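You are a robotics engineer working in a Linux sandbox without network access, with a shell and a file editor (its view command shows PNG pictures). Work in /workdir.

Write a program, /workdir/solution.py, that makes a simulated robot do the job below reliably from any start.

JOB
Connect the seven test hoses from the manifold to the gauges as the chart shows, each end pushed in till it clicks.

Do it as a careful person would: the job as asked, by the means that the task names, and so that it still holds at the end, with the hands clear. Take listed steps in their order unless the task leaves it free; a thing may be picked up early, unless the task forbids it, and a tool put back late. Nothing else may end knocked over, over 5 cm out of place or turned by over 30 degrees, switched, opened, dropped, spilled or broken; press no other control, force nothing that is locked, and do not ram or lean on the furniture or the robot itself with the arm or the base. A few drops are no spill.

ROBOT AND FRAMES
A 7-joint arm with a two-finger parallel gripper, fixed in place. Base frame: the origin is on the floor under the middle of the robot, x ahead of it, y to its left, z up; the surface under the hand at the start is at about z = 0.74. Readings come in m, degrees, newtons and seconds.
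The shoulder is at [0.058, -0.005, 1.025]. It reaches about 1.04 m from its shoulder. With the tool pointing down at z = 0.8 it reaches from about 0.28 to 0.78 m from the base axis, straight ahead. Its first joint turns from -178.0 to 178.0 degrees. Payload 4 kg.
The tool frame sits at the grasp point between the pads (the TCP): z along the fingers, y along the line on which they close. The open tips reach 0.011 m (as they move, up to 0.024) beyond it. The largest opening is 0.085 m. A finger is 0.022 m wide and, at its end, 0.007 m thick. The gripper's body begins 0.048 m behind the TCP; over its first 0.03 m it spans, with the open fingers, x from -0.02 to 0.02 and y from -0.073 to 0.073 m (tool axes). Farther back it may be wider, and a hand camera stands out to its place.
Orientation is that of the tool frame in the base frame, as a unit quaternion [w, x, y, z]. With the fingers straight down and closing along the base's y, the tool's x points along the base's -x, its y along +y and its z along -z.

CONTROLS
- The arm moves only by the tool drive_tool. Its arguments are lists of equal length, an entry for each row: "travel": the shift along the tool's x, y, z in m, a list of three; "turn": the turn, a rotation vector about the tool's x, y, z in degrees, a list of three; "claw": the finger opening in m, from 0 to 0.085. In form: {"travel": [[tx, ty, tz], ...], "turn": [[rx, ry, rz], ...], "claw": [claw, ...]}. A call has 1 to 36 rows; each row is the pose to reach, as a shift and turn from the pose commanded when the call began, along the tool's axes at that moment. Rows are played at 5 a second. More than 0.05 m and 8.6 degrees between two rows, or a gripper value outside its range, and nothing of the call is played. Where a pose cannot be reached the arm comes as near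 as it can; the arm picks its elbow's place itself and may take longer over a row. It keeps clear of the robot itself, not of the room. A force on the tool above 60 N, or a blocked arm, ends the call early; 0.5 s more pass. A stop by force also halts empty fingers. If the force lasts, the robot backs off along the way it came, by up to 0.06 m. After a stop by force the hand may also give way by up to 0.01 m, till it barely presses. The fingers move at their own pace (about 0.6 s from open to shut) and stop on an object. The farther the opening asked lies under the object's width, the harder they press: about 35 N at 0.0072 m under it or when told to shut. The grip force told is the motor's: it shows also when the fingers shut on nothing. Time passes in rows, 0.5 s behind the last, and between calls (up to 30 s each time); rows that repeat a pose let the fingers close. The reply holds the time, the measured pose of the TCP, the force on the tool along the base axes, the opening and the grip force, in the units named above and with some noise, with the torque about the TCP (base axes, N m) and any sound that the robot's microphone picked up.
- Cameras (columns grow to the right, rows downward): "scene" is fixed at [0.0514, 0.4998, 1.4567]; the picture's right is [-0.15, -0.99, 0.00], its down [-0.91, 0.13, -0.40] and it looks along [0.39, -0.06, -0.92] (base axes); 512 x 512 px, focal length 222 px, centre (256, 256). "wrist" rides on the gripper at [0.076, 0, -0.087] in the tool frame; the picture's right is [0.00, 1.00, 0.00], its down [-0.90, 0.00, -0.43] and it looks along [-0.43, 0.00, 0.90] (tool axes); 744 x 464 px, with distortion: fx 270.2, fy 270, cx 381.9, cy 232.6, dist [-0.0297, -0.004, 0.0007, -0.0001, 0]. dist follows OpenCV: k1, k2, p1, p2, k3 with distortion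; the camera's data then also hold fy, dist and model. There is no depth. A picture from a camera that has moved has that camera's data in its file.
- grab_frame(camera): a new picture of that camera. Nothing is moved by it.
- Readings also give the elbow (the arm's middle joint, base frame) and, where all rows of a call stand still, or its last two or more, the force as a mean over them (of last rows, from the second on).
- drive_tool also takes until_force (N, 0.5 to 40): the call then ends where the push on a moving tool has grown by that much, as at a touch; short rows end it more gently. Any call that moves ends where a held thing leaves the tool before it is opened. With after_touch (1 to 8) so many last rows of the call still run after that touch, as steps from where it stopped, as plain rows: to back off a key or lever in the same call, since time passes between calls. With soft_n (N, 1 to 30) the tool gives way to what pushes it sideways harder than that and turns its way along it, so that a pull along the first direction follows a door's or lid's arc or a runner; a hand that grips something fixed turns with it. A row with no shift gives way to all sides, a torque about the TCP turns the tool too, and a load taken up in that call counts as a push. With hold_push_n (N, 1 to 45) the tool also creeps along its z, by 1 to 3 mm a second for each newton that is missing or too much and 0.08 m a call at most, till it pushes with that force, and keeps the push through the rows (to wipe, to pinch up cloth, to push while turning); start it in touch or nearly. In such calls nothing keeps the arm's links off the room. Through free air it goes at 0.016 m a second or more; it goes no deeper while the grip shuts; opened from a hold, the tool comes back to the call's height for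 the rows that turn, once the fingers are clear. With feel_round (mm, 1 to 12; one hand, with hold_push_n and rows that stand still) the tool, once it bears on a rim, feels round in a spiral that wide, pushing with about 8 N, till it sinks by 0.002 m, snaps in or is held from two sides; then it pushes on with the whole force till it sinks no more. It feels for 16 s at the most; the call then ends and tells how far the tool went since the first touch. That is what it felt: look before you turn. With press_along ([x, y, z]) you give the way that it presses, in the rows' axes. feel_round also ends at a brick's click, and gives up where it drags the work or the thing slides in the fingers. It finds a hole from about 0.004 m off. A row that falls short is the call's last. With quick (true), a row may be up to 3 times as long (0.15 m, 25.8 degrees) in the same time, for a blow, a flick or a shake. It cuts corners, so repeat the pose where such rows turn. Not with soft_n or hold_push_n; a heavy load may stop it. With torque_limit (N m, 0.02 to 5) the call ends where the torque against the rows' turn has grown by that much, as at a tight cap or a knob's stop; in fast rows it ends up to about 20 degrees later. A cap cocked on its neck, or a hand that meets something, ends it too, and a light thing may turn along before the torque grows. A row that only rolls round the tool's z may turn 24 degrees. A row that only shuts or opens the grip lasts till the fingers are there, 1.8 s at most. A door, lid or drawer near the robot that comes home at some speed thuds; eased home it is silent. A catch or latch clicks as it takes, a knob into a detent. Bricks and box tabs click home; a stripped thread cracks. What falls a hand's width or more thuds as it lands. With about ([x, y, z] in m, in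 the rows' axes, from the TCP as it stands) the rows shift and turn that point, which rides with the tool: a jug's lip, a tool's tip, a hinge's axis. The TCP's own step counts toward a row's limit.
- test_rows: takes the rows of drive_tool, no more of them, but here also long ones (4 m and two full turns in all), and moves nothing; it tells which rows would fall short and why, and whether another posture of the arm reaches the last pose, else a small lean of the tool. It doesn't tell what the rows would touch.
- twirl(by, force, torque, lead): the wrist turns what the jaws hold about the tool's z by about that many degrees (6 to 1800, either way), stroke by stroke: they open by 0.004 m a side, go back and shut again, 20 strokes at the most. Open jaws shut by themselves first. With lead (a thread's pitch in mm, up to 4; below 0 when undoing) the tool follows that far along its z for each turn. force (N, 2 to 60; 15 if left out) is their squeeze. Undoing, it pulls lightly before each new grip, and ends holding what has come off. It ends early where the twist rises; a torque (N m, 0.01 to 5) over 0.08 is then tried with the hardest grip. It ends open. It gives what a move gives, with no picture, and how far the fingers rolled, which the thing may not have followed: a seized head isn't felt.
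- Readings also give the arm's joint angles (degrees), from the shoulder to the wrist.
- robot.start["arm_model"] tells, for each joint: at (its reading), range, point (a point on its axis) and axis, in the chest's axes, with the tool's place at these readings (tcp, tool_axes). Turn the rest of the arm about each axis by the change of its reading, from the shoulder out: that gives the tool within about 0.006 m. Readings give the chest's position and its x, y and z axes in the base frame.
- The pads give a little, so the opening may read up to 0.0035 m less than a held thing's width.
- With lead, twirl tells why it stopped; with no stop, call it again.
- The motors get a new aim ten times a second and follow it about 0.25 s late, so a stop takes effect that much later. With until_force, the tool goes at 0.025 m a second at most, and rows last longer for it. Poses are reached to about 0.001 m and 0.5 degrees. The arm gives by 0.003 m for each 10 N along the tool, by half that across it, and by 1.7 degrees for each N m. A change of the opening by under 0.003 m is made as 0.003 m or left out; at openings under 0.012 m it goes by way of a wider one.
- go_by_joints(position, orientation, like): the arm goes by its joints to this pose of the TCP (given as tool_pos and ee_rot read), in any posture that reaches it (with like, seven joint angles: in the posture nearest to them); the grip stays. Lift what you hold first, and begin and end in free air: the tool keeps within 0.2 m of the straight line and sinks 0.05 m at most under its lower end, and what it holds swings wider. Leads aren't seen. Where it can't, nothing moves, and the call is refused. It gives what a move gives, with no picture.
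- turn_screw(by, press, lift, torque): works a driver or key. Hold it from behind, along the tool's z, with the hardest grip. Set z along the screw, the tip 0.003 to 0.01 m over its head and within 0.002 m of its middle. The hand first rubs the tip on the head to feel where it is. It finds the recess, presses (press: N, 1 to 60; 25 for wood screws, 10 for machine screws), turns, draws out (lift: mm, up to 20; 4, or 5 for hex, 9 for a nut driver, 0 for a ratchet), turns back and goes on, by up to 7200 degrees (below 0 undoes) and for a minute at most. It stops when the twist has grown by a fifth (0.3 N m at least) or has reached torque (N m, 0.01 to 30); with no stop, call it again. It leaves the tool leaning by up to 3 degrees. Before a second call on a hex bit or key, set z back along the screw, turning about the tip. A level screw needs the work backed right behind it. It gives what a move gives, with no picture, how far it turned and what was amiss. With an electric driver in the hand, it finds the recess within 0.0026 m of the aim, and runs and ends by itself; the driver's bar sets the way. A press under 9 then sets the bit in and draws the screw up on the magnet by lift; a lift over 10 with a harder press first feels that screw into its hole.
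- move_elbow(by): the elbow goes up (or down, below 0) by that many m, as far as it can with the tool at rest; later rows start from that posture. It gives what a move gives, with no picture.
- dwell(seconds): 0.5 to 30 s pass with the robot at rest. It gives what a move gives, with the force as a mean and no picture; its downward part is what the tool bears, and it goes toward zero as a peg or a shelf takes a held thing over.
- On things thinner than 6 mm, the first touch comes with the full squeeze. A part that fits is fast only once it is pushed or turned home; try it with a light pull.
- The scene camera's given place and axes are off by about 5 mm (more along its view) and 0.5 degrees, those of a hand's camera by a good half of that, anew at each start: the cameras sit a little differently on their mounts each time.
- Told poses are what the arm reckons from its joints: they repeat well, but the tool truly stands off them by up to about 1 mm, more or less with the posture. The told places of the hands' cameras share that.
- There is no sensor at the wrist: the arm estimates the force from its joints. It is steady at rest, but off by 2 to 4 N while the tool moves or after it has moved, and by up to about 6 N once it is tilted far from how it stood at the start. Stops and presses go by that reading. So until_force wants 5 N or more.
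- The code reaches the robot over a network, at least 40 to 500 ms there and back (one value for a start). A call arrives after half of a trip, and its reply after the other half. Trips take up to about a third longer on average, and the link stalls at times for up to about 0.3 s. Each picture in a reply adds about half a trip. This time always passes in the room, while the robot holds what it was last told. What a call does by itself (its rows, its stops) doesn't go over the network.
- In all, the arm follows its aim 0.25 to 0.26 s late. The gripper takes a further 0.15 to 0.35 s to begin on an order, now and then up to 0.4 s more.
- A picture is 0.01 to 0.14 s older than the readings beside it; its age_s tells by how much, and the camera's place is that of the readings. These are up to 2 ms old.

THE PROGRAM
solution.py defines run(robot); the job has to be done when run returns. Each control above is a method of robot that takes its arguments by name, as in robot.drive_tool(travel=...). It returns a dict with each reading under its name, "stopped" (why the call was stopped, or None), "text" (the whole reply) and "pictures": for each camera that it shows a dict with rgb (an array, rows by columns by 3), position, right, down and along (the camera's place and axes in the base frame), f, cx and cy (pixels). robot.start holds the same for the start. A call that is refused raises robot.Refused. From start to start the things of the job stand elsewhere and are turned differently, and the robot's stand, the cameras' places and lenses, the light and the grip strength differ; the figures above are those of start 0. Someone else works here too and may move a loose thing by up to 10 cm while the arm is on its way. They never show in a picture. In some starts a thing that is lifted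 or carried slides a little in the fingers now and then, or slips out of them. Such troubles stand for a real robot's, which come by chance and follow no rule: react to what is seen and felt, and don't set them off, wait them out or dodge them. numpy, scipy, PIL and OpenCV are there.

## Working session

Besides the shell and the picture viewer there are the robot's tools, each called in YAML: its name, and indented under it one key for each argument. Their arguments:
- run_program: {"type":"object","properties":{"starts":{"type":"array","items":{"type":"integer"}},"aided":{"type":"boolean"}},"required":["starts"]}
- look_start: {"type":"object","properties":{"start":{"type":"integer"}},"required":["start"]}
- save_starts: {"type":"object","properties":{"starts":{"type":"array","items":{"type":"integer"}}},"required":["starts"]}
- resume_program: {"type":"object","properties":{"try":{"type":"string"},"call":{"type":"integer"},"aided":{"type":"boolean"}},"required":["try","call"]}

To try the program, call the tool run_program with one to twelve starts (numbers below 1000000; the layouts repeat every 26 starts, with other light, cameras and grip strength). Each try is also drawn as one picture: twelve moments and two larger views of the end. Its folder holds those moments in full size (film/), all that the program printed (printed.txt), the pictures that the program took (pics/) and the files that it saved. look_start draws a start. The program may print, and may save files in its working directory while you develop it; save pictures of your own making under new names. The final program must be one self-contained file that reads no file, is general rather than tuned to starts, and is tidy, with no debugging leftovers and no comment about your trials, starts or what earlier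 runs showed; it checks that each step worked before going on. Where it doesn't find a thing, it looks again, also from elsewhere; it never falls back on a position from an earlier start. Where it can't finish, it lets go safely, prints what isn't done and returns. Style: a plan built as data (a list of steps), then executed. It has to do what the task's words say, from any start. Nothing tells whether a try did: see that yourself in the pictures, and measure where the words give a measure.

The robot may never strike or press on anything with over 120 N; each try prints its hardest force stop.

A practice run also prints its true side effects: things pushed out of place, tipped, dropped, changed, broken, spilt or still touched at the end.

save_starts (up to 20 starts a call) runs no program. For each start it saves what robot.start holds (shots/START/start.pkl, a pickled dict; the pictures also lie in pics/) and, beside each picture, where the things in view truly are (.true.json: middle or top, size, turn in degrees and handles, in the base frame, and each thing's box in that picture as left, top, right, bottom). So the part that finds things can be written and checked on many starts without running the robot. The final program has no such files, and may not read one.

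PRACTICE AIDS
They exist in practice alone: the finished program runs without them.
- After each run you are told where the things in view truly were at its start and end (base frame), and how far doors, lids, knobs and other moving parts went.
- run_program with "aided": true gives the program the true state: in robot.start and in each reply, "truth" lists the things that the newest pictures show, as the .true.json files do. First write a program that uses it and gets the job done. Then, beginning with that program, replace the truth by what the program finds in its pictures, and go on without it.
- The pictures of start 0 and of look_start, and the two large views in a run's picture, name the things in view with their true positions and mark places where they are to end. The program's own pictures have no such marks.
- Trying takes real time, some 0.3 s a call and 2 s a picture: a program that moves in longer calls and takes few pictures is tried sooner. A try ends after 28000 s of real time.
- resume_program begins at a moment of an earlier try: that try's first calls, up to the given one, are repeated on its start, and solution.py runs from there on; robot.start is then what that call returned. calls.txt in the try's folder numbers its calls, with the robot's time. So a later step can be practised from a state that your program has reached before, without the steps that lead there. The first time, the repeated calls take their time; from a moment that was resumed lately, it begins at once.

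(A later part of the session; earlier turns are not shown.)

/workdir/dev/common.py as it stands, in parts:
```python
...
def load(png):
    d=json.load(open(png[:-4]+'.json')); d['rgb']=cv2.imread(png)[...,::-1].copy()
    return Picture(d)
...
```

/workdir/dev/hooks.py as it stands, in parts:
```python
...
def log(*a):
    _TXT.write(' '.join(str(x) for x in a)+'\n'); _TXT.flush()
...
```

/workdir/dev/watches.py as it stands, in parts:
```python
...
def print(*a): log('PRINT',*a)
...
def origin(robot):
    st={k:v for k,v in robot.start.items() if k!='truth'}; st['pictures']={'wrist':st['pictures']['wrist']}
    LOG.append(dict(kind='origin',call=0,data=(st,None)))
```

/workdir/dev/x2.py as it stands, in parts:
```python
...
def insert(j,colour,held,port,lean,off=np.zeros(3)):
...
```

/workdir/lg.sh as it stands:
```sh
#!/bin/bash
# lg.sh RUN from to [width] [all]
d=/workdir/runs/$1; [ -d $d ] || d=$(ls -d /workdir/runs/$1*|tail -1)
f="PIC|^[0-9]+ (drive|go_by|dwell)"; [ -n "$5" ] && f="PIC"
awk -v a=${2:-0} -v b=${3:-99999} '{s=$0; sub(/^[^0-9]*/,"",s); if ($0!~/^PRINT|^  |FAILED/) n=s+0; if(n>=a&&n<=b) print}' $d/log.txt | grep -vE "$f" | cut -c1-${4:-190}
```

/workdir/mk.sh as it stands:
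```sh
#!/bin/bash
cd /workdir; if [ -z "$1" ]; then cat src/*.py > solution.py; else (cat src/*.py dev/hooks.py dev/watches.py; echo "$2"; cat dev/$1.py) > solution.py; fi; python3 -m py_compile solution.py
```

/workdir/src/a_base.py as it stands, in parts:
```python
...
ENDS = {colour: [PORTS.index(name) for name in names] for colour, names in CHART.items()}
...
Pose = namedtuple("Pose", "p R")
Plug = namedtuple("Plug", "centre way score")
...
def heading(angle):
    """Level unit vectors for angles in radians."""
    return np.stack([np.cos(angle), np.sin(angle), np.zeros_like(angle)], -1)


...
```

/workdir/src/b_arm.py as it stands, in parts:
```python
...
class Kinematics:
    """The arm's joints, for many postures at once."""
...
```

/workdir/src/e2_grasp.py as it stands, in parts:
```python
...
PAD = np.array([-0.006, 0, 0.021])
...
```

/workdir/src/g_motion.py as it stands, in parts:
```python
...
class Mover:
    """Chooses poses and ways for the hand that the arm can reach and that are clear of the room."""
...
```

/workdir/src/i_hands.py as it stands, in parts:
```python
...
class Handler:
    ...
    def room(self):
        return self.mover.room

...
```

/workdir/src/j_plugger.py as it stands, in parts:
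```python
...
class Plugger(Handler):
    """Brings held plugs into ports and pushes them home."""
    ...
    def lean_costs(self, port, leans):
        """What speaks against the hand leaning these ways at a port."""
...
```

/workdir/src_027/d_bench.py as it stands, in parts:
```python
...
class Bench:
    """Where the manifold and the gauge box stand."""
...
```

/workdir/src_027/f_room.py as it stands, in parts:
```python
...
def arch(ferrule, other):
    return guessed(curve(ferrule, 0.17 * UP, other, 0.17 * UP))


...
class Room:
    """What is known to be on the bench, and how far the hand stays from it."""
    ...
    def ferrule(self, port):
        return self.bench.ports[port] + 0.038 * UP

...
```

```bash
cd /workdir && cat > dev/t_lean3.py <<'EOF'
import sys; sys.path.insert(0,'/workdir/dev')
from common import *
rough=pickle.load(open('/workdir/rough.pkl','rb'))
class A: pass
for s in map(int,sys.argv[1:]):
    st=pickle.load(open(f'/workdir/shots/{s}/start.pkl','rb'))
    r=rough[s]; b=Bench(*r[:3]) if not hasattr(r[0],'__len__') else Bench(r[0][0],r[0][1],r[1])
    arm=A(); arm.joints=Kinematics(st); m=Mover.__new__(Mover); m.arm=arm; m.room=Room(b); m.random=np.random.default_rng(0)
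    h=Plugger(m)
    az=np.arange(80,281,10); leans=heading(b.yaw+np.radians(az)); out={}
    for c in ('white','black','yellow','orange','red','green','blue'):
        h.colour=c
        for p in ENDS[c]:
            for pitch in (24,34,45,55):
                a=np.radians(pitch); h.held=Plug(PAD,np.array([np.sin(a),0,np.cos(a)]),1)
                out.setdefault(pitch,[]).append(h.lean_costs(p,leans).min())
        for p in ENDS[c]: m.room.seated[p]=c
        m.room.hoses[c]=arch(*[m.room.ferrule(p) for p in ENDS[c]])
    for k,v in out.items(): print('start %2d r %.2f'%(s,np.hypot(*b.origin[:2])),k,' '.join('%4.1f'%x if x<30 else '   .' for x in v))
EOF
./mk.sh; export OMP_NUM_THREADS=1; python3 dev/t_lean3.py 0 1 2 11 16 20 25; ./lg.sh 031_start4 36 44 170 1;  ./lg.sh 031_start0 134 142 170 1; ./lg.sh 031_start12 138 146 170 1
```

```text
start  0 r 0.58 24  0.0  0.0  0.0  0.0  0.0  0.0  2.1  0.1  0.0  0.0  1.9  0.9  1.5  0.0
start  0 r 0.58 34  0.0  0.0  0.0  0.0  0.0  0.0  2.6  0.0  0.0  0.0  1.9  0.4  1.4  0.0
start  0 r 0.58 45  0.1  0.1  0.1  0.1  0.1  0.1  1.8  0.1  0.1  0.1  1.6  0.1  1.1  0.1
start  0 r 0.58 55  1.0  1.0  1.0  1.0  1.1  1.0  3.0  1.0  1.1  1.0  2.6  1.0  2.1  1.1
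start  1 r 0.51 24  0.0  0.0  0.0  0.0  0.0  0.0  2.3  0.0  0.0  0.0  2.2  0.0  1.9  0.0
start  1 r 0.51 34  0.0  0.0  0.0  0.0  0.0  0.0  2.8  0.0  0.0  0.0  2.1  0.0  1.3  0.0
start  1 r 0.51 45  0.1  0.1  0.1  0.1  0.1  0.1  2.2  0.1  0.2  0.1  1.9  0.1  1.2  0.1
start  1 r 0.51 55  1.0  1.0  1.0  1.0  1.0  1.0  3.4  1.0  1.3  1.0  2.9  1.0  2.5  1.1
start  2 r 0.44 24  0.0  0.0  0.0  0.0  0.0  0.0  2.2  0.0  0.0  0.0  2.4  0.0  2.2  0.0
start  2 r 0.44 34  0.0  0.0  0.0  0.0  0.0  0.0  2.1  0.0  0.0  0.0  2.8  0.0  2.5  0.0
start  2 r 0.44 45  0.1  0.1  0.1  0.1  0.1  0.1  2.3  0.1  0.1  0.1  5.0  0.1  2.8  0.1
start  2 r 0.44 55  1.0  1.0  1.0  1.0  1.0  1.0  3.2  1.0  1.0  1.0  5.7  1.0  4.6  1.0
start 11 r 0.61 24  0.0  0.0  0.0  0.1  0.0  0.0  2.0  0.1  0.0  0.0  2.0  0.7  1.8  0.0
start 11 r 0.61 34  0.0  0.0  0.0  0.0  0.0  0.0  2.4  0.0  0.0  0.0  2.5  0.1  1.8  0.0
start 11 r 0.61 45  0.1  0.1  0.1  0.1  0.1  0.1  2.0  0.1  0.1  0.1  2.0  0.1  1.8  0.1
start 11 r 0.61 55  1.0  1.0  1.0  1.0  1.0  1.0  2.9  1.0  1.0  1.0  2.9  1.0  2.7  1.0
start 16 r 0.52 24  0.0  0.0  0.0  0.0  0.0  0.0  2.2  0.0  0.0  0.0  2.2  0.0  1.9  0.0
start 16 r 0.52 34  0.0  0.0  0.0  0.0  0.0  0.0  2.8  0.0  0.0  0.0  2.1  0.0  1.8  0.0
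start 16 r 0.52 45  0.1  0.1  0.1  0.1  0.1  0.1  2.2  0.1  0.1  0.1  2.0  0.1  1.3  0.1
start 16 r 0.52 55  1.0  1.0  1.0  1.0  1.0  1.0  3.3  1.0  1.0  1.0  3.0  1.0  2.4  1.0
start 20 r 0.41 24  0.0  0.0  0.0  0.0  0.0  0.0  2.1  0.0  0.0  0.0  2.5  0.0  2.4  0.0
start 20 r 0.41 34  0.0  0.0  0.0  0.0  0.0  0.0  2.2  0.0  0.0  0.0  2.8  0.0  2.8  0.0
start 20 r 0.41 45  0.1  0.1  0.1  0.1  0.1  0.1  2.4  0.1  0.1  0.1  5.5  0.1  2.8  0.1
start 20 r 0.41 55  1.0  1.0  1.0  1.0  1.0  1.0  3.2  1.0  1.0  1.0  7.2  1.0  4.6  1.0
start 25 r 0.41 24  0.0  0.0  0.0  0.0  0.0  0.0  2.5  0.0  0.0  0.0  2.4  0.0  2.0  0.0
start 25 r 0.41 34  0.0  0.0  0.0  0.0  0.0  0.0  2.8  0.0  0.0  0.0  2.8  0.0  2.0  0.0
start 25 r 0.41 45  0.1  0.1  0.1  0.1  0.1  0.1  3.0  0.1  0.1  0.1  5.1  0.1  2.2  0.1
start 25 r 0.41 55  1.0  1.0  1.0  1.0  1.0  1.0  4.7  1.0  1.0  1.0  5.6  1.0  3.0  1.0
36 go_by 119.5 0 q [82, 51, -36, 74, 23, 70, -154] (-342.9 -198.7 111.7) F [1.0, -0.2, -1.2] o 0.0299 0.0   
< 37 locate 2.1s blue 2 pics r2.97 (-264.7 -77.5 7.0) az-10 el1 s0.83 | (-271.9 -116.9 7.7) az-10 el2 s0.80 T(-272.6 -118.1 7.0) tilt 90 T(-265.6 -78.5 7.0) tilt 90
< 37 plug_grasp 0.1s cost 1.3 (-271.9 -116.9 7.5) az-10 el0 s0.80 tilt 35 roll 0 depth 0.0 claw 28 flip 1
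38 go_by 125.0 0 q [89, 70, -33, 42, 40, 107, -167] (-279.0 -116.0 87.7) F [1.3, 0.4, -1.7] o 0.0299 0.0   
40 drive 127.6 2 q [91, 71, -24, 42, 33, 103, -166] (-278.1 -116.0 54.0) F [0.7, 2.5, 0.0] o 0.0269 0.1   
41 drive 129.9 7 q [93, 73, -20, 43, 30, 100, -165] (-278.3 -116.2 28.5) F [0.0, 0.8, 0.6] o 0.0269 0.1   
42 drive 131.6 2 q [93, 73, -20, 43, 30, 100, -165] (-278.2 -116.3 28.4) F [-0.3, 0.74, 0.78] o 0.0173 41.9   
< 42 pick 0.3s o 0.0173 curl -0.6 [-6.4 -0.3 21.2] pitch 54.8 yaw -0.4 0.81 T(-272.6 -118.1 7.0) tilt 90 tool[-7.6  0.6 20.8] T(-265.6 -78.5 7.0) tilt 90 tool[ -8.4 -39.6
< 42 resting_place 0.3s (-231.2 32.4 7.5) az93 el0 s1.00
!43 drive 133.4 2 q [93, 70, -19, 43, 29, 102, -164] (-278.1 -116.6 59.0) F [0.6, 0.5, -1.2] o 0.0 33.5 stopped in row 2: the held thing left the tool; the commanded pose
44 drive 135.5 2 q [93, 70, -19, 43, 29, 102, -164] (-278.0 -116.5 58.9) F [0.67, 0.45, -1.11] o 0.0299 0.0   
134 go_by 313.1 0 q [79, 49, -35, 78, 26, 66, -139] (-275.4 -219.8 111.6) F [-1.4, -2.4, -0.5] o 0.0301 0.1   
< 135 locate 1.9s blue 2 pics r2.89 (-162.5 -121.3 6.7) az28 el-1 s0.75 | (-214.2 -52.1 5.6) az45 el11 s0.77 T(-162.1 -120.6 7.0) tilt 90 T(-215.1 -53.3 7.0) tilt 90
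< 135 plug_grasp 0.1s cost 0.0 (-162.5 -121.3 7.5) az28 el0 s0.75 tilt 10 roll 0 depth 0.0 claw 28 flip 1
136 go_by 317.3 0 q [79, 43, -14, 87, 23, 55, -121] (-160.4 -120.4 89.6) F [-2.7, -1.3, -0.7] o 0.0301 0.0   
138 drive 319.6 2 q [80, 46, -13, 88, 25, 51, -121] (-161.3 -119.2 54.0) F [-2.0, -0.7, -0.3] o 0.0269 0.0   
139 drive 321.9 7 q [80, 49, -12, 89, 25, 48, -122] (-161.1 -119.4 28.9) F [-0.9, -1.7, 1.2] o 0.0269 0.0   
140 drive 323.4 2 q [80, 48, -12, 89, 26, 48, -122] (-161.5 -118.3 31.7) F [-1.16, -1.1, 2.7] o 0.0157 35.1   
< 140 pick 0.2s o 0.0157 curl -0.8 [-5.9  1.  20.7] pitch 80.0 yaw -0.3 0.75 T(-163.5 -119.1 8.0) tilt 90 tool[-6.2 -0.2 23. ]
< 140 resting_place 0.3s (-131.4 -102.1 7.5) az0 el0 s1.00
!141 drive 325.2 2 q [80, 46, -13, 88, 24, 51, -121] (-160.9 -119.5 58.8) F [0.4, 0.5, 0.6] o 0.0 28.0 stopped in row 2: the held thing left the tool; the commanded pose 
142 drive 327.2 2 q [80, 46, -13, 88, 24, 51, -121] (-160.9 -119.5 59.0) F [0.44, 0.28, 0.54] o 0.0301 0.0   
< 138 locate 2.1s yellow 2 pics r3.00 (136.7 42.2 6.3) az-150 el1 s0.81 | (116.7 77.0 7.0) az-150 el3 s0.80 T(134.9 41.5 7.0) tilt 90 T(115.1 75.4 7.0) tilt 90
< 138 plug_grasp 0.0s cost 0.5 (116.7 77.0 7.5) az-150 el0 s0.80 tilt 10 roll 8 depth 0.0 claw 23 flip 1
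139 go_by 323.6 0 q [28, 61, -2, 47, -11, 73, 139] (116.4 73.3 89.0) F [-1.1, 0.3, 0.1] o 0.0297 0.0   
141 drive 325.6 2 q [28, 63, -2, 48, -10, 69, 139] (115.2 73.4 54.0) F [-0.7, -0.3, -0.3] o 0.0227 0.0   
142 drive 327.8 7 q [28, 65, -3, 49, -10, 67, 140] (115.2 72.5 28.4) F [-1.2, 0.8, 0.0] o 0.0227 0.0   
143 drive 329.5 2 q [28, 65, -3, 49, -10, 67, 140] (115.8 74.6 30.3) F [-1.46, 0.78, 1.7] o 0.0159 29.7   
< 143 pick 0.3s o 0.0159 curl -1.0 [-6.3  0.5 20.4] pitch 80.0 yaw -0.0 0.80 T(134.9 41.5 7.0) tilt 90 tool[ -3.1 -41.   17.6] T(114.4 77.6 8.0) tilt 90 tool[-4.1  0.2 22
< 143 resting_place 0.3s (194.2 -55.3 7.5) az165 el0 s1.00
144 drive 330.9 2 q [28, 63, -3, 48, -10, 70, 139] (115.4 73.7 59.7) F [-0.4, -0.3, -0.7] o 0.0159 29.2   
!145 go_by 333.2 0 q [22, 49, -1, 66, -10, 66, 117] (171.4 -3.8 114.3) F [-0.4, -1.5, -0.4] o 0.0 24.2 the held thing left the tool; the commanded pose is now the measure
146 drive 334.9 2 q [22, 50, -1, 65, -10, 66, 117] (169.6 -3.6 112.8) F [0.11, 0.98, -0.37] o 0.03 0.2   
```

```bash
cd /workdir && grep -n "did not get hold" runs/030_start*/log.txt | grep SETBACK | cut -c1-120; for s in 1 4 10; do for c in $(grep "SETBACK the fingers did not get" runs/030_start$s/log.txt | awk '{print $2}'); do echo "-- $s $c"; ./lg.sh 030_start$s $((c-7)) $c 200 1 | sed 's/q \[[^]]*\]//' | grep -v PRINT; done; done
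```

```text
runs/030_start1/log.txt:164:< 122 pick SETBACK the fingers did not get hold of the white hose
runs/030_start1/log.txt:181:< 133 pick SETBACK the fingers did not get hold of the white hose
runs/030_start10/log.txt:128:< 94 pick SETBACK the fingers did not get hold of the white hose
runs/030_start4/log.txt:221:< 174 pick SETBACK the fingers did not get hold of the yellow hose
-- 1 122
115 go_by 271.2 0  (186.3 10.9 197.8) F [0.9, -0.3, -0.3] o 0.03 0.2   
< 116 free_ends 2.3s 0.97 sn0.59 (115.7 6.2 64.1) az-14 el-26 s0.60 || 0.83 sn0.56 (102.1 -3.0 54.0) az-120 el-40 s0.52 || 0.00 sn0.50 
< 116 locate 6.8s white 4 pics r1.78 (115.7 6.2 64.1) az-14 el-26 s0.60 T(45.6 0.7 57.0) tilt 3
< 116 plug_grasp 0.2s cost 0.0 (115.7 6.2 64.1) az-14 el-26 s0.60 tilt 56 roll 0 depth 0.0 claw 28 flip 1
117 go_by 286.6 0  (110.5 7.4 205.3) F [1.3, -0.7, -2.5] o 0.03 0.1   
118 go_by 287.9 0  (110.8 7.4 144.7) F [-0.7, -0.4, -2.0] o 0.03 0.0   
120 drive 290.1 2  (110.1 7.4 108.9) F [1.5, -1.0, -2.0] o 0.0269 0.1   
121 drive 292.2 7  (109.5 7.2 83.4) F [0.2, -0.7, -2.1] o 0.0269 0.1   
122 drive 293.7 2  (109.8 7.2 83.8) F [1.37, -1.0, -1.94] o 0.0 28.1   
< 122 pick SETBACK the fingers did not get hold of the white hose
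-- 1 133
127 go_by 307.5 0  (64.6 -0.3 196.2) F [1.6, 0.0, -0.7] o 0.03 0.0   
< 128 free_ends 1.4s 0.95 sn0.56 (115.2 3.4 54.7) az-14 el-34 s0.59 || 0.72 sn0.27 (121.9 26.4 52.6) az60 el-24 s0.48 || 0.61 sn0.21 (100.7 -10.0 48.5) az50 el10 s0.47
< 128 locate 1.9s white 2 pics r1.71 (115.2 3.4 54.7) az-14 el-34 s0.59 T(45.6 0.7 57.0) tilt 3 T(56.2 -65.0 16.0) tilt 56
< 128 plug_grasp 0.1s cost 0.0 (115.2 3.4 54.7) az-14 el-34 s0.59 tilt 56 roll 0 depth 0.0 claw 28 flip 1
129 go_by 316.8 0  (113.1 3.6 136.7) F [0.7, -0.1, -1.1] o 0.03 0.1   
131 drive 319.0 2  (112.2 5.3 101.6) F [1.0, 1.2, -0.7] o 0.0269 0.0   
132 drive 321.1 7  (111.9 5.4 76.3) F [0.8, 0.6, -0.5] o 0.0269 0.0   
133 drive 322.6 2  (111.9 5.5 76.5) F [1.09, 0.58, -0.51] o 0.0 27.9   
< 133 pick SETBACK the fingers did not get hold of the white hose
-- 4 174
167 go_by 388.3 0  (101.6 -87.8 210.3) F [2.4, 1.0, -1.0] o 0.0296 0.0   
< 168 free_ends 1.4s 0.50 sn0.53 (78.3 -129.3 283.1) az-29 el-27 s0.15
< 168 locate 11.6s yellow 6 pics r1.07  T(33.7 -195.0 -114.0) tilt 17 T(-44.9 -0.6 55.0) tilt 1
< 168 plug_grasp 0.0s none
< 168 hose_grasp 1.1s cost 1.0 (12.3 -104.2 213.8) az47 el73 s0.00 tilt -40 roll 0 depth 14.0 claw 45 flip -1 along 0.20400000000000001
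169 go_by 398.8 0  (10.5 -107.0 414.0) F [0.3, 0.9, -2.6] o 0.0296 0.0   
170 go_by 400.9 0  (10.4 -106.9 283.9) F [2.5, -1.5, 0.0] o 0.0296 0.1   
172 drive 402.7 2  (9.1 -106.5 248.3) F [1.1, 1.7, -0.5] o 0.0449 0.2   
173 drive 405.0 7  (9.0 -106.2 221.9) F [0.7, 0.3, 0.9] o 0.0449 0.0   
174 drive 406.8 2  (9.1 -106.1 222.2) F [0.72, 0.4, 0.89] o 0.0 33.6   
< 174 pick SETBACK the fingers did not get hold of the yellow hose
-- 10 94
88 go_by 209.9 0  (362.2 -140.8 153.0) F [-1.3, 1.2, -0.8] o 0.0295 0.1   
< 89 locate 2.1s white 2 pics r1.89 (267.7 -90.9 10.1) az175 el-12 s0.70 T(266.8 -91.6 11.0) tilt 74 T(438.0 35.5 7.0) tilt 90
< 89 plug_grasp 0.1s cost 0.0 (267.7 -90.9 10.1) az175 el-12 s0.70 tilt 56 roll 0 depth 0.0 claw 28 flip 1
< 89 hose_grasp 1.3s cost 0.8 (436.9 -3.2 11.5) az85 el-1 s0.00 tilt 0 roll 0 depth 6.0 claw 45 flip 1 along 0.312
90 go_by 215.9 0  (437.6 3.5 86.0) F [-2.9, 0.0, 0.2] o 0.0295 0.2   
92 drive 217.8 2  (437.2 2.5 51.4) F [-2.3, 1.5, 1.1] o 0.0449 0.0   
93 drive 219.9 7  (436.7 2.3 23.4) F [-1.5, 0.6, 2.1] o 0.0449 0.0   
94 drive 221.6 2  (437.4 2.8 24.8) F [-1.69, 1.08, 2.03] o 0.0092 36.0   
< 94 pick SETBACK the fingers did not get hold of the white hose
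```

```bash
cd /workdir && ./lg.sh 030_start1 42 165 220 | cut -c1-200; cat dev/v_pics.py
```

```text
< 42 pick 0.3s o 0.0172 curl 0.6 [-5.6 -0.7 20.5] pitch 33.9 yaw -0.1 0.71 T(247.8 -126.5 7.0) tilt 90 tool[-5.5  0.7 22.1]
< 42 resting_place 0.3s (249.1 -128.1 7.5) az172 el0 s1.00
< 46 square 0.3s o 0.0172 [-4.9 -0.5 20. ] pitch 34.2 yaw 0.1 1.00 T(248.6 -127.2 47.0) tilt 90 tool[-4.   0.8 20.6]
< 46 approach 0.1s E lean -30 land (-146 -110 42)
> 46 carry (249 -129 202) (249 -80 35)h (118 -90 35)h (-14 -100 35)h (-146 -110 25)h (-146 -110 -20)h (-31 -44 205)
< 57 fit_held 0.2s [-4.9  0.6 20. ] pitch 34.5 yaw 1.4 0.57 from [-4.9 -0.5 20. ] pitch 34.2 yaw 0.1 1.00 T(44.2 0.7 78.0) tilt 0 tool[-5.6 -0.7 21.5] M(44.8 -1.2 78.8)
< 57 port_shift 0.0s 0.1 -0.6 n2
< 61 enter 0.3s depth 5.4 [-4.9 -0.  20.1] pitch 34.5 yaw 1.4 0.57 T(43.5 0.0 61.0) tilt 1 tool[-5.2  0.2 21. ]
< 65 push 0.0s False depth 6.0 T(43.5 0.0 60.0) tilt 1
!73 drive 164.3 3 q [19, 39, -9, 116, -69, 36, -39] (51.4 -3.9 92.0) F [-0.09, -0.24, 14.55] o 0.0092 34.8  ['heard: snap'] 
< 74 push 0.0s True depth 12.7 T(44.2 0.7 55.0) tilt 0
===== 77 t=170 plug in both ends of the white hose
< 82 free_ends 1.1s 0.48 sn0.39 (-182.2 -7.9 287.9) az118 el56 s0.22 || 0.63 sn0.38 (187.2 -92.8 9.4) az-19 el-10 s0.47 || 0.63 sn0.37 (180.3 -105.1 11.3) az-38 el-17 s0.47
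< 86 free_ends 1.7s 0.47 sn0.40 (1.4 -150.1 6.1) az35 el1 s0.22 || 0.00 sn0.51  || 0.00 sn0.49 
< 90 free_ends 2.5s 0.57 sn0.49 (-19.9 -174.0 4.8) az4 el20 s0.28 || 0.71 sn0.25 (102.6 188.4 60.3) az157 el-18 s0.53 || 0.68 sn0.23 (283.9 115.6 12.2) az1 el-3 s0.52
< 94 free_ends 2.7s 0.66 sn0.58 (-36.9 -198.0 8.2) az-69 el10 s0.32 || 0.70 sn0.27 (102.6 188.4 60.3) az157 el-18 s0.53 || 0.69 sn0.24 (284.2 116.0 11.4) az2 el-4 s0.52
< 94 locate 9.7s white 6 pics r1.17  T(44.2 0.7 55.0) tilt 0
< 94 plug_grasp 0.0s none
< 94 hose_grasp 1.3s cost 0.9 (-36.2 -87.0 86.1) az-123 el7 s0.00 tilt 0 roll 0 depth 14.0 claw 45 flip 1 along 0.15
< 99 pick 0.0s o 0.0032 curl -0.7 [-5.8 -0.6  4.5] pitch 89.9 yaw 0.0 0.00 
< 99 combing_line 0.2s (135.1 63.1 25.9)(299.0 22.3 25.9)
> 100 carry (-36 -87 200) (130 65 200)
< 112 free_ends 1.3s 0.80 sn0.53 (110.6 109.1 244.6) az131 el68 s0.44 || 0.73 sn0.52 (322.6 160.1 14.3) az-14 el6 s0.46 || 0.00 sn0.49 
< 116 free_ends 2.3s 0.97 sn0.59 (115.7 6.2 64.1) az-14 el-26 s0.60 || 0.83 sn0.56 (102.1 -3.0 54.0) az-120 el-40 s0.52 || 0.00 sn0.50 
< 116 locate 6.8s white 4 pics r1.78 (115.7 6.2 64.1) az-14 el-26 s0.60 T(45.6 0.7 57.0) tilt 3
< 116 plug_grasp 0.2s cost 0.0 (115.7 6.2 64.1) az-14 el-26 s0.60 tilt 56 roll 0 depth 0.0 claw 28 flip 1
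< 122 pick SETBACK the fingers did not get hold of the white hose
PRINT plug in both ends of the white hose: the fingers did not get hold of the white hose
< 124 recover 0.0s 
< 128 free_ends 1.4s 0.95 sn0.56 (115.2 3.4 54.7) az-14 el-34 s0.59 || 0.72 sn0.27 (121.9 26.4 52.6) az60 el-24 s0.48 || 0.61 sn0.21 (100.7 -10.0 48.5) az50 el10 s0.47
< 128 locate 1.9s white 2 pics r1.71 (115.2 3.4 54.7) az-14 el-34 s0.59 T(45.6 0.7 57.0) tilt 3 T(56.2 -65.0 16.0) tilt 56
< 128 plug_grasp 0.1s cost 0.0 (115.2 3.4 54.7) az-14 el-34 s0.59 tilt 56 roll 0 depth 0.0 claw 28 flip 1
< 133 pick SETBACK the fingers did not get hold of the white hose
PRINT plug in both ends of the white hose: the fingers did not get hold of the white hose
< 135 recover 0.0s 
< 139 free_ends 1.2s 0.82 sn0.59 (67.5 -45.7 21.5) az-139 el-51 s0.41 || 0.79 sn0.30 (128.3 28.8 59.8) az53 el-9 s0.53 || 0.83 sn0.52 (101.3 -3.7 53.8) az-122 el-31 s0.53
< 143 free_ends 1.5s 0.00 sn0.45  || 0.68 sn0.38 (303.4 73.8 9.2) az2 el-4 s0.47 || 0.59 sn0.32 (276.7 78.6 9.9) az11 el-16 s0.44
< 147 free_ends 2.6s 0.95 sn0.53 (56.4 -66.5 17.3) az-127 el-32 s0.62 || 0.70 sn0.45 (82.4 194.8 68.4) az33 el-9 s0.48 || 0.66 sn0.37 (306.6 114.6 9.4) az2 el1 s0.46
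< 147 locate 6.8s white 6 pics r1.69 (56.4 -66.5 17.3) az-127 el-32 s0.62 T(45.6 0.7 57.0) tilt 2 T(55.5 -65.7 16.0) tilt 57
< 147 plug_grasp 0.1s cost 0.2 (56.4 -66.5 17.3) az-127 el-32 s0.62 tilt 45 roll 0 depth 0.0 claw 28 flip 1
< 147 hose_grasp 0.4s cost 1.9 (94.7 -19.8 53.6) az-130 el-31 s0.00 tilt 0 roll 0 depth -1.0 claw 45 flip 1 along 0.312
< 152 pick 0.0s o 0.0040 curl 0.4 [-7.   0.2 20.2] pitch 90.0 yaw 0.1 0.00 
< 152 combing_line 0.2s (224.3 15.7 25.9)(299.0 22.3 25.9)
> 153 carry (94 -20 200) (217 15 200)
< 154 carry SETBACK the arm found no way to a pose
< 154 comb SETBACK the arm found no way to a pose
PRINT plug in both ends of the white hose: the arm found no way to a pose
< 156 recover 0.0s 
< 160 free_ends 1.1s 0.64 sn0.49 (258.2 113.5 8.6) az7 el-9 s0.38 || 0.93 sn0.49 (56.2 -66.5 15.6) az-128 el-31 s0.65 || 0.87 sn0.45 (104.1 1.9 56.1) az-122 el-23 s0.56
< 160 locate 1.6s white 2 pics r1.63 (56.2 -66.5 15.6) az-128 el-31 s0.65 T(45.6 0.7 57.0) tilt 2 T(55.5 -65.7 16.0) tilt 57
< 160 plug_grasp 0.1s cost 0.2 (56.2 -66.5 15.6) az-128 el-31 s0.65 tilt 45 roll 0 depth 0.0 claw 28 flip 1
< 165 pick 0.3s o 0.0151 curl -0.2 [-5.1 -0.3 20.8] pitch 44.8 yaw 0.2 0.64 T(56.2 -66.4 16.0) tilt 57 tool[-5.2  0.1 20.7]
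< 165 resting_place 0.2s (-57.2 -97.3 7.5) az-172 el0 s1.00
# v_pics.py RUN cols scale idx...
exec(open('/workdir/dev/common.py').read())
R=Run(sys.argv[1]); ims=[]
for i in sys.argv[4:]:
    p=R.pic(int(i)); im=cv2.resize(u8(p),None,fx=float(sys.argv[3]),fy=float(sys.argv[3]),interpolation=cv2.INTER_AREA); cv2.putText(im,i,(5,20),0,0.7,(255,0,255),2); ims.append(im)
save('m',grid(ims,int(sys.argv[2])))
```

```bash
cd /workdir && ./lg.sh 030_start4 72 240 220 | cut -c1-200
```

```text
< 72 pick 0.4s o 0.0173 curl -0.2 [-7.8 -0.4 21.3] pitch 89.7 yaw -0.0 0.86 T(412.5 41.4 8.0) tilt 94 tool[-7.7  0.  21. ]
< 72 resting_place 0.3s (430.0 31.8 7.5) az-39 el0 s1.00
< 79 square 0.4s o 0.0150 [-5.1 -0.1 20.3] pitch 34.2 yaw -0.2 1.00 T(424.6 35.1 49.0) tilt 96 tool[-6.9  0.5 14.2]
< 79 approach 0.1s C lean 170 land (162 -75 42)
> 79 carry (430 32 202) (430 32 35)h (335 -24 35)h (240 -80 35)h (162 -75 25)h (162 -75 -20)h (38 -30 205)
< 90 fit_held 0.3s [-7.1  0.2 17. ] pitch 38.5 yaw -0.0 0.57 from [-5.1 -0.1 20.3] pitch 34.2 yaw -0.2 1.00 T(-47.8 0.8 84.0) tilt 9 tool[-5.1 -0.1 14.8] M(-44.8 0.6 83.2)
< 90 port_shift 0.0s -0.2 0.4 n2
< 122 fit_held 0.3s [-6.7  0.2 16.4] pitch 41.1 yaw 0.1 0.62 from [-5.1 -0.1 20.3] pitch 34.2 yaw -0.2 1.00 T(-47.8 0.8 84.0) tilt 9 tool[-5.6  0.1 14.6] M(-45.9 0.6 83.1)
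< 122 port_shift 0.0s -0.2 0.4 n3
< 126 enter 0.7s depth 3.8 [-6.5  0.6 16.3] pitch 41.1 yaw 0.1 0.62 T(-44.9 -0.6 64.0) tilt 1 tool[-6.   0.5 14.8]
< 132 push 0.0s False depth 7.2 T(-45.6 -1.3 60.0) tilt 1
!148 drive 342.0 3 q [79, 59, 0, 63, 28, 88, 36] (-54.6 1.2 91.0) F [-2.65, -3.69, 12.77] o 0.0092 41.9  ['heard: snap'] 
< 149 push 0.0s True depth 13.7 T(-44.9 -0.6 55.0) tilt 1
===== 152 t=348 plug in both ends of the yellow hose
< 156 free_ends 0.7s 0.69 sn0.53 (51.9 -173.8 91.8) az128 el72 s0.42
< 160 free_ends 1.4s 0.53 sn0.55 (100.7 -175.3 47.8) az-3 el25 s0.26 || 0.81 sn0.62 (36.8 -172.2 5.9) az-5 el2 s0.42
< 164 free_ends 2.7s 0.47 sn0.57 (69.8 -175.2 50.5) az-0 el70 s0.21 || 0.85 sn0.59 (6.4 -158.6 14.2) az-28 el-23 s0.44
< 168 free_ends 1.4s 0.50 sn0.53 (78.3 -129.3 283.1) az-29 el-27 s0.15
< 168 locate 11.6s yellow 6 pics r1.07  T(33.7 -195.0 -114.0) tilt 17 T(-44.9 -0.6 55.0) tilt 1
< 168 plug_grasp 0.0s none
< 168 hose_grasp 1.1s cost 1.0 (12.3 -104.2 213.8) az47 el73 s0.00 tilt -40 roll 0 depth 14.0 claw 45 flip -1 along 0.20400000000000001
< 174 pick SETBACK the fingers did not get hold of the yellow hose
PRINT plug in both ends of the yellow hose: the fingers did not get hold of the yellow hose
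< 176 recover 0.0s 
< 184 free_ends 0.7s 0.54 sn0.52 (47.3 -107.8 108.8) az80 el57 s0.28
< 192 free_ends 1.8s 0.49 sn0.55 (68.6 -161.4 62.2) az36 el68 s0.26 || 0.84 sn0.53 (0.8 -155.7 14.3) az-34 el-27 s0.43
< 197 free_ends 2.4s 0.43 sn0.56 (82.0 -158.9 61.9) az31 el63 s0.21 || 0.86 sn0.52 (-1.6 -155.0 14.2) az-36 el-28 s0.45
< 202 free_ends 2.1s 0.48 sn0.58 (90.2 -167.4 29.8) az1 el33 s0.23
< 202 locate 11.8s yellow 6 pics r1.16  T(33.7 -195.0 -114.0) tilt 17 T(-44.9 -0.6 55.0) tilt 1
< 202 plug_grasp 0.0s none
< 202 hose_grasp 0.9s cost 0.9 (-23.7 -140.6 28.3) az-59 el-14 s0.00 tilt 20 roll 0 depth 14.0 claw 45 flip -1 along 0.186
< 207 pick 0.0s o 0.0031 curl 1.0 [-10.3   0.1   5.5] pitch -70.3 yaw 0.3 0.00 
< 207 combing_line 0.2s (-101.6 56.5 25.9)(-291.4 65.8 25.9)
> 208 carry (-24 -141 200) (-112 57 200)
< 220 free_ends 0.9s 1.28 sn0.68 (-320.5 46.8 6.6) az-152 el5 s0.84 || 1.28 sn0.68 (-320.5 46.9 6.3) az-152 el4 s0.84 || 0.60 sn0.46 (-253.9 80.9 6.2) az27 el-0 s0.43
< 220 locate 2.4s yellow 2 pics r2.20 (-320.5 46.9 6.3) az-152 el4 s0.84 T(-320.7 45.9 8.0) tilt 90 T(-46.4 -0.6 56.0) tilt 3
< 220 plug_grasp 0.1s cost 0.0 (-320.5 46.9 7.5) az-152 el0 s0.84 tilt 56 roll 0 depth 0.0 claw 28 flip 1
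< 226 pick 0.2s o 0.0173 curl -1.0 [-6.7  0.3 20.9] pitch 34.0 yaw 0.4 0.82 T(-321.4 45.2 8.0) tilt 90 tool[-5.5 -0.2 21.8]
< 226 resting_place 0.2s (-262.1 46.3 7.5) az-168 el0 s1.00
< 234 square 0.3s o 0.0177 [-5.1 -0.3 20.9] pitch 33.9 yaw 0.1 1.00 T(-264.9 45.2 46.0) tilt 90 tool[-3.4 -0.2 23. ]
< 234 approach 0.1s TOOL lean -30
> 234 carry (-219 46 160) (-132 0 260) (-45 -20 295) (13 85 275) (45 130 200)
```

```bash
cd /workdir && grep PIC runs/030_start1/log.txt | awk '{printf "%s ",$1}'; sed -n '1,/^def fit_plug/p' src/e1_hose.py; export OMP_NUM_THREADS=1; python3 dev/v_pics.py 030_start1 2 0.9 110 112 126 128
```

```text
2 3 5 7 9 11 13 15 17 19 21 23 25 27 29 31 33 35 37 39 57 80 82 84 86 88 90 92 94 96 110 112 114 116 119 126 128 130 137 139 141 143 145 147 149 158 160 162 176 178 180 182 184 198 200 202 216 218 220 238 # ---------------------------------------------------------------- hoses and plugs

LOOSE_CUES = {"hex outline": 0.2, "hex ridges": 0.1, "hex end": 0.1, "hex blots": -0.2, "nose": 0.1, "tip": 0.05,
              "ferrule": 0.1, "hose edges": 0.1, "collar edge": 0.05, "hose": 0.25, "collar": 0.1, "collar ends": 0.15,
              "tinted ferrule": -0.12, "tinted hex": -0.08}
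HELD_CUES = {"hex ridges": 0.25, "hex end": 0.15, "hex back": 0.1, "hex blots": -0.25, "nose": 0.25, "tip": 0.1,
             "ferrule": 0.1, "ferrule end": 0.08, "hose edges": 0.05, "collar sides": 0.07}


def across(way, upward=UP):
    """Two unit vectors square to a direction: one sideways, one upward."""
    first = unit(np.cross(upward + [1e-4, 2e-4, 0], way))
    return first, np.cross(way, first)


def hose_match(pictures, colour, points, ways):
    """How well the pictures show a hose of this colour running through points, from 0 to 1."""
    total, weight = 0.0, 0.0
    for picture in pictures:
        side = 0.005 * unit(np.cross(ways, points - picture.position))
        uv = picture.project(np.stack([points, points + side, points - side]))
        middle, left, right = sample(picture.tint(colour), uv)
        seen = picture.shows(uv[0])
        total = total + seen * np.sqrt(np.clip(middle - 0.8 * np.maximum(left, right), 0, 1) + 0.01)
        weight = weight + seen
    return ((total + 0.15) / (weight + 0.6)) ** 2


def trace_hose(pictures, colour, start, way, ceiling, length=HOSE_LENGTH, step=0.006, beam=300):
    """Follow a hose in space from one ferrule. Gives its points and how well each was seen."""
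    bends = np.radians([0] + [9] * 6 + [19] * 6 + [31] * 6)[:, None]
    around = np.radians([0] + [*range(0, 360, 60), *range(30, 360, 60), *range(0, 360, 60)])[:, None]
    paths, seen, ways, gain = start[None, None], np.ones((1, 1)), way[None], np.zeros(1)
    for _ in range(round(length / step)):
        first, second = (axis[:, None] for axis in across(ways))
        ways = np.cos(bends) * ways[:, None] + np.sin(bends) * (np.cos(around) * first + np.sin(around) * second)
        points = paths[:, -1, None] + step * ways
        match = hose_match(pictures, colour, points, ways)
        height = points[..., 2] - TABLE
        astray = 100 * np.maximum(0.002 - height, 0) + 8 * np.maximum(height - ceiling, 0)
        gain = (gain[:, None] + 0.7 * np.tanh(match / 0.4) - 0.9 * bends[:, 0] ** 2 - astray).ravel()
        points, ways, match = points.reshape(-1, 3), ways.reshape(-1, 3), match.ravel()
        order = np.argsort(-gain)[:8 * beam]
        cells = np.round(np.c_[points[order] / 0.0025, ways[order] / 0.3]) @ 307.0 ** np.arange(6)
        keep = order[np.sort(np.unique(cells, return_index=True)[1])[:beam]]
        parents = keep // len(bends)
        paths = np.concatenate([paths[parents], points[keep, None]], 1)
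        seen, ways, gain = np.c_[seen[parents], match[keep]], ways[keep], gain[keep]
    return paths[0], seen[0]


def plug_cues(picture, colour, centre, way, roll, weights, upward=UP):
    """For plug poses, how well one picture shows their outline and colours, and what its word is worth.

    At a roll of zero, a flat of the hexagon faces upward.
    """
    sight = centre - picture.position
    side = unit(np.cross(way, sight))
    front = np.cross(way, side)
    axes = np.stack([way, side, front], 1) / 1000
    pixel = np.linalg.norm(sight, axis=1)[:, None, None] / picture.focal[0]
    first, second = across(way, upward)
    twist = (roll + np.arctan2(dot(front, first), dot(front, second)) + np.pi / 6) % (np.pi / 3) - np.pi / 6
    twist = np.degrees(twist)[:, None]

    def surface(along, radius, angle):
        """Points on the plug: mm along it, mm from its axis, degrees from the side that faces the camera."""
        local = np.broadcast_arrays(along, radius * np.sin(np.radians(angle)), radius * np.cos(np.radians(angle)))
        return centre[:, None] + np.stack(local, -1) @ axes

    def contrast(one, other):
        uv = picture.project(np.stack([one, other]))
        one, other = sample(picture.tones(), uv)
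        seen = picture.shows(uv).all(0)
        jump = np.linalg.norm(((one - other) * seen[..., None]).sum(1), axis=1) / np.maximum(seen.sum(1), 1)
        return np.where(seen.any(1), jump / (jump + 0.2), 0.4)

    def edge(points, normal):
        return contrast(points + pixel * normal[:, None], points - pixel * normal[:, None])

    def sides(along, radius, angles=(-90, 90)):
        return np.mean([edge(surface(np.array(along), radius, angle), side) for angle in angles], 0)

    def tint(along, radius, angle):
        uv = picture.project(surface(np.array(along), np.array(radius), np.array(angle)))
        return np.where(picture.shows(uv), np.minimum(sample(picture.tint(colour), uv), 1), 0.4).mean(1)

    def face(along, angles):
        """Points on the hexagon's flats."""
        angles = np.array(angles)
        return surface(along, 7.5 / np.cos(np.radians((angles + 30) % 60 - 30)), twist + angles)

    stub, hexagon = [-27.5, -30, -33], [-6, -1, 5, 10]
    cues = {
        "hex outline": lambda: sides(hexagon, 8.66, (twist - 90, twist + 90)),
        "hex ridges": lambda: (sides([-6, -3, 0], 8.66, (twist - 30, twist + 30))
                               + sides([4, 7, 10], 8.66, (twist - 30, twist + 30))) / 2,
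        "hex end": lambda: np.mean([edge(face(12.2, [a - 12, a + 12]), way) for a in (-60, 0, 60)], 0),
        "hex back": lambda: np.mean([edge(face(-8.2, [a - 12, a + 12]), way) for a in (-60, 0, 60)], 0),
        "hex blots": lambda: np.mean([contrast(face(a, [b]), face(a + 5, [-b])) for a in (-6, -1, 5) for b in (-15, 15)], 0),
        "nose": lambda: sides([17, 19, 21, 23], 3.5),
        "tip": lambda: edge(surface(25, 2.6, np.array([-40, 0, 40])), way),
        "ferrule": lambda: sides([-23, -20, -17], 4.4),
        "ferrule end": lambda: edge(surface(-24.6, 4.4, np.array([-50, -25, 0, 25, 50])), way),
        "hose edges": lambda: sides(stub, 2.3),
        "collar edge": lambda: edge(face(-8.5, [-55, -28, 0, 28, 55]), way),
        "collar sides": lambda: sides([-11.7, -10.3], 6),
        "hose": lambda: tint(stub, 0, 0) - 0.8 * np.maximum(tint(stub, 6, -90), tint(stub, 6, 90)),
        "collar": lambda: tint(-11, 6, [-30, 0, 30]),
        "collar ends": lambda: np.minimum(tint(-11, 6, [-55, -70]), tint(-11, 6, [55, 70])),
        "tinted ferrule": lambda: tint([-22.5, -22.5, -20, -20], 4.4, [-15, 15, -30, 30]),
        "tinted hex": lambda: tint([-5, -5, -5, 3], 7.5, [-40, 0, 40, 0]),
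    }
    in_view = picture.shows(picture.project(surface(np.arange(-30, 30, 10), 0, 0))).mean(1)
    score = sum(weight * cues[name]() for name, weight in weights.items())
    return score, in_view ** 2 / np.maximum(pixel[:, 0, 0], 0.0007)


def plug_match(pictures, colour, centre, way, roll, weights=LOOSE_CUES):
    """How well plug poses explain the pictures: about 0.7 for a plug, under 0.45 for anything else."""
    total, weight = 0.0, 250.0
    for picture in pictures:
        if picture.shows(picture.project(centre)).any():
            score, worth = plug_cues(picture, colour, centre, way, roll, weights)
            total, weight = total + worth * score, weight + worth
    return total / weight + np.zeros(len(centre))


def climb(score, spread, rounds, count):
    """The values that score best, found by sampling around the best so far."""
    random = np.random.default_rng(0)
    mean, cover = np.zeros(len(spread)), np.diag(np.square(spread))
    for _ in range(rounds):
        tries = random.multivariate_normal(mean, cover, count)
        scores = score(tries)
        best = tries[np.argsort(-scores)[:count // 8]]
        cover = 0.75 * (best - mean).T @ (best - mean) / len(best) + 0.15 * cover
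        mean = best.mean(0)
    return mean, float(scores.max())


def varied(plug, changes, upward=UP):
    """Centres and directions of a plug shifted along, beside and above itself and turned sideways and upward."""
    axes = np.stack([plug.way, *across(plug.way, upward)])
    return plug.centre + changes[..., :3] @ axes, unit(plug.way + changes[..., 3:5] @ axes[1:])


def fit_plug(pictures, colour, guess, spread=1.0, count=160):
```

View /workdir/v/m.png

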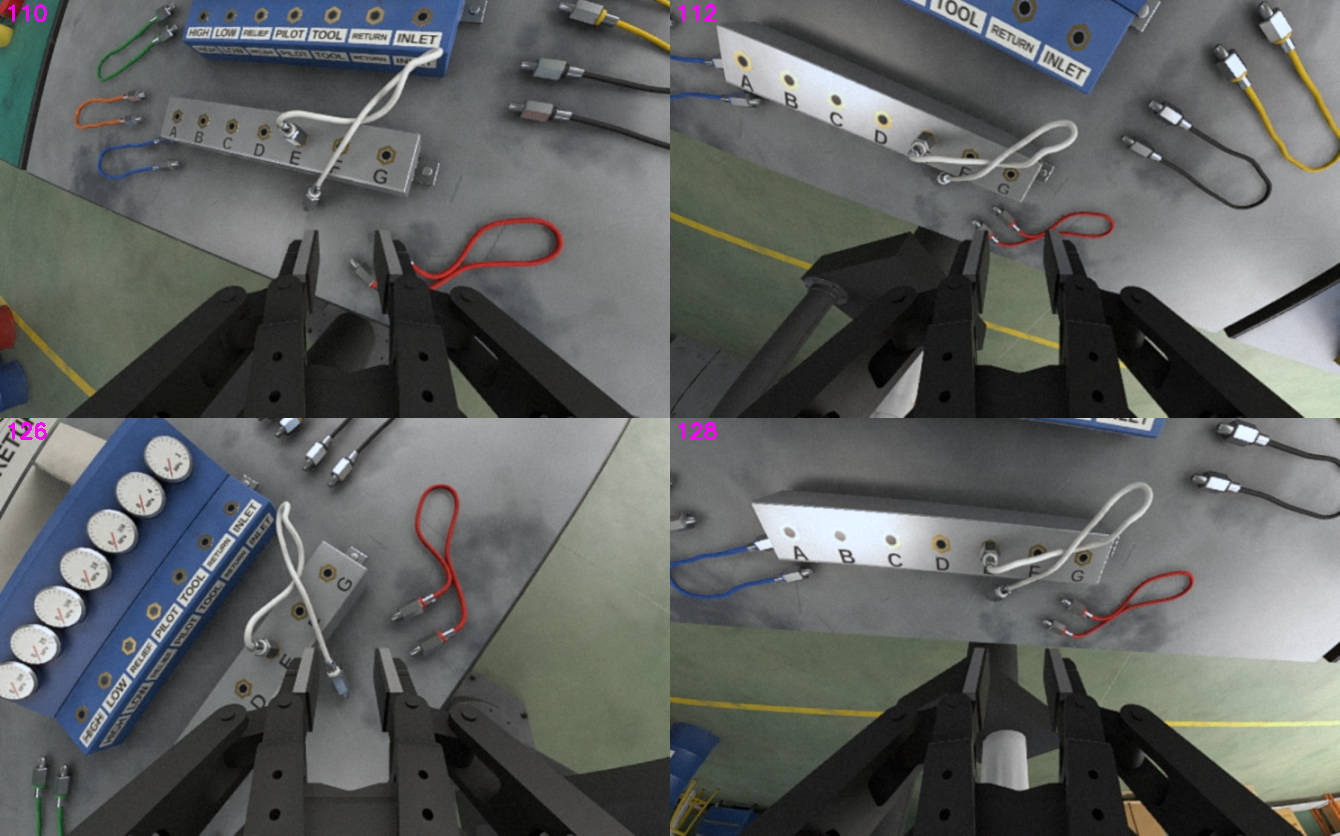

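```bash
cd /workdir && cat > dev/t_slide.py <<'EOF'
import sys,glob; sys.path.insert(0,'/workdir/dev')
from common import *
for name in sys.argv[1:]:
  for d in sorted(glob.glob(f'/workdir/runs/{name}*')):
    L=pickle.load(open(d+'/log.pkl','rb')); M={e['call']:e for e in L if e['kind']=='move'}
    for i,e in enumerate(L):
        if e['kind']=='state' and e['at']=='approach':
            s=e['state']; col=s['colour']; end=[f for f in L[i+1:] if f['kind']=='state'][0]
            seq=[]
            for c in range(e['call'],end['call']+2):
                if c not in M: continue
                m=M[c]; P=Pose(*m['pose']); T=[t for t in m['truth'] if t[0]==col+' hose plug' and np.linalg.norm(t[1]-P.p)<0.045]
                if T:
                    k=min(T,key=lambda t:np.linalg.norm(t[1]-P.p-P.R@PAD)); q=P.R.T@(k[1]-P.p)*1000
                    mt=np.degrees(np.arccos(-(P.R@s['held'][1])[2])); seq.append((c,q[0],q[2],k[2]-mt,m['o']*1000))
            if len(seq)>2:
                a=np.array(seq); j=np.linalg.norm(np.diff(a[:,1:3],axis=0),axis=1)
                print(d.split('start')[-1],e['call'],col[:3],'first %.0f %.0f %+.0f o%.1f'%tuple(a[0,1:]),'last %.0f %.0f %+.0f o%.1f'%tuple(a[-1,1:]),'maxjump %.1f'%j.max(), '<<<' if j.max()>2 else '')
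EOF
export OMP_NUM_THREADS=1; python3 dev/t_slide.py 030
```

```text
1 46 whi first -4 21 +0 o17.2 last -5 22 -0 o17.2 maxjump 0.9 
1 230 whi first -0 28 -2 o14.7 last 0 27 +1 o14.7 maxjump 0.9 
10 112 whi first -2 20 -10 o17.3 last -2 20 +10 o17.3 maxjump 1.1 
10 163 whi first -4 20 -0 o14.9 last -4 20 +1 o15.1 maxjump 1.1 
11 46 red first -5 19 +0 o17.3 last -6 21 +8 o15.1 maxjump 2.4 <<<
11 108 red first -10 12 +4 o14.9 last -10 13 +10 o14.9 maxjump 0.9 
11 218 red first 2 12 -2 o14.9 last 2 12 +1 o14.9 maxjump 1.0 
11 290 red first -5 20 +2 o17.3 last -5 19 +3 o17.3 maxjump 1.0 
13 177 whi first -5 20 -1 o17.2 last -7 21 -0 o17.2 maxjump 1.1 
13 227 whi first 0 25 +2 o15.1 last 0 26 +3 o15.1 maxjump 0.9 
16 46 whi first -6 21 +0 o17.1 last -6 22 +1 o17.1 maxjump 1.1 
16 95 whi first -2 25 +0 o17.7 last -2 25 +4 o17.1 maxjump 0.9 
19 46 whi first -5 22 +0 o17.2 last -4 22 +1 o17.2 maxjump 1.1 
19 134 whi first -1 26 +5 o17.2 last -0 25 +6 o17.2 maxjump 0.7 
3 46 yel first -6 21 +0 o17.3 last -7 21 +1 o17.3 maxjump 1.4 
3 100 yel first -2 19 -2 o15.0 last -2 19 +1 o15.0 maxjump 1.0 
4 79 yel first -7 14 +6 o15.0 last -6 15 +9 o15.0 maxjump 1.2 
4 234 yel first -3 23 +0 o17.7 last -3 23 +4 o17.7 maxjump 1.0 
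7 46 whi first -5 20 +0 o17.2 last -4 21 +1 o17.2 maxjump 1.1 
7 104 whi first -6 17 +0 o14.9 last -6 16 -0 o14.9 maxjump 1.0 
7 235 bla first -5 21 +0 o17.2 last -5 21 +1 o17.2 maxjump 0.8 
9 49 whi first -7 17 +0 o17.0 last -7 17 -0 o17.0 maxjump 0.9 
9 98 whi first 5 30 -7 o15.2 last 5 29 +11 o15.2 maxjump 1.1 
9 240 whi first -6 16 -12 o17.0 last -6 16 +11 o17.0 maxjump 0.6 
```

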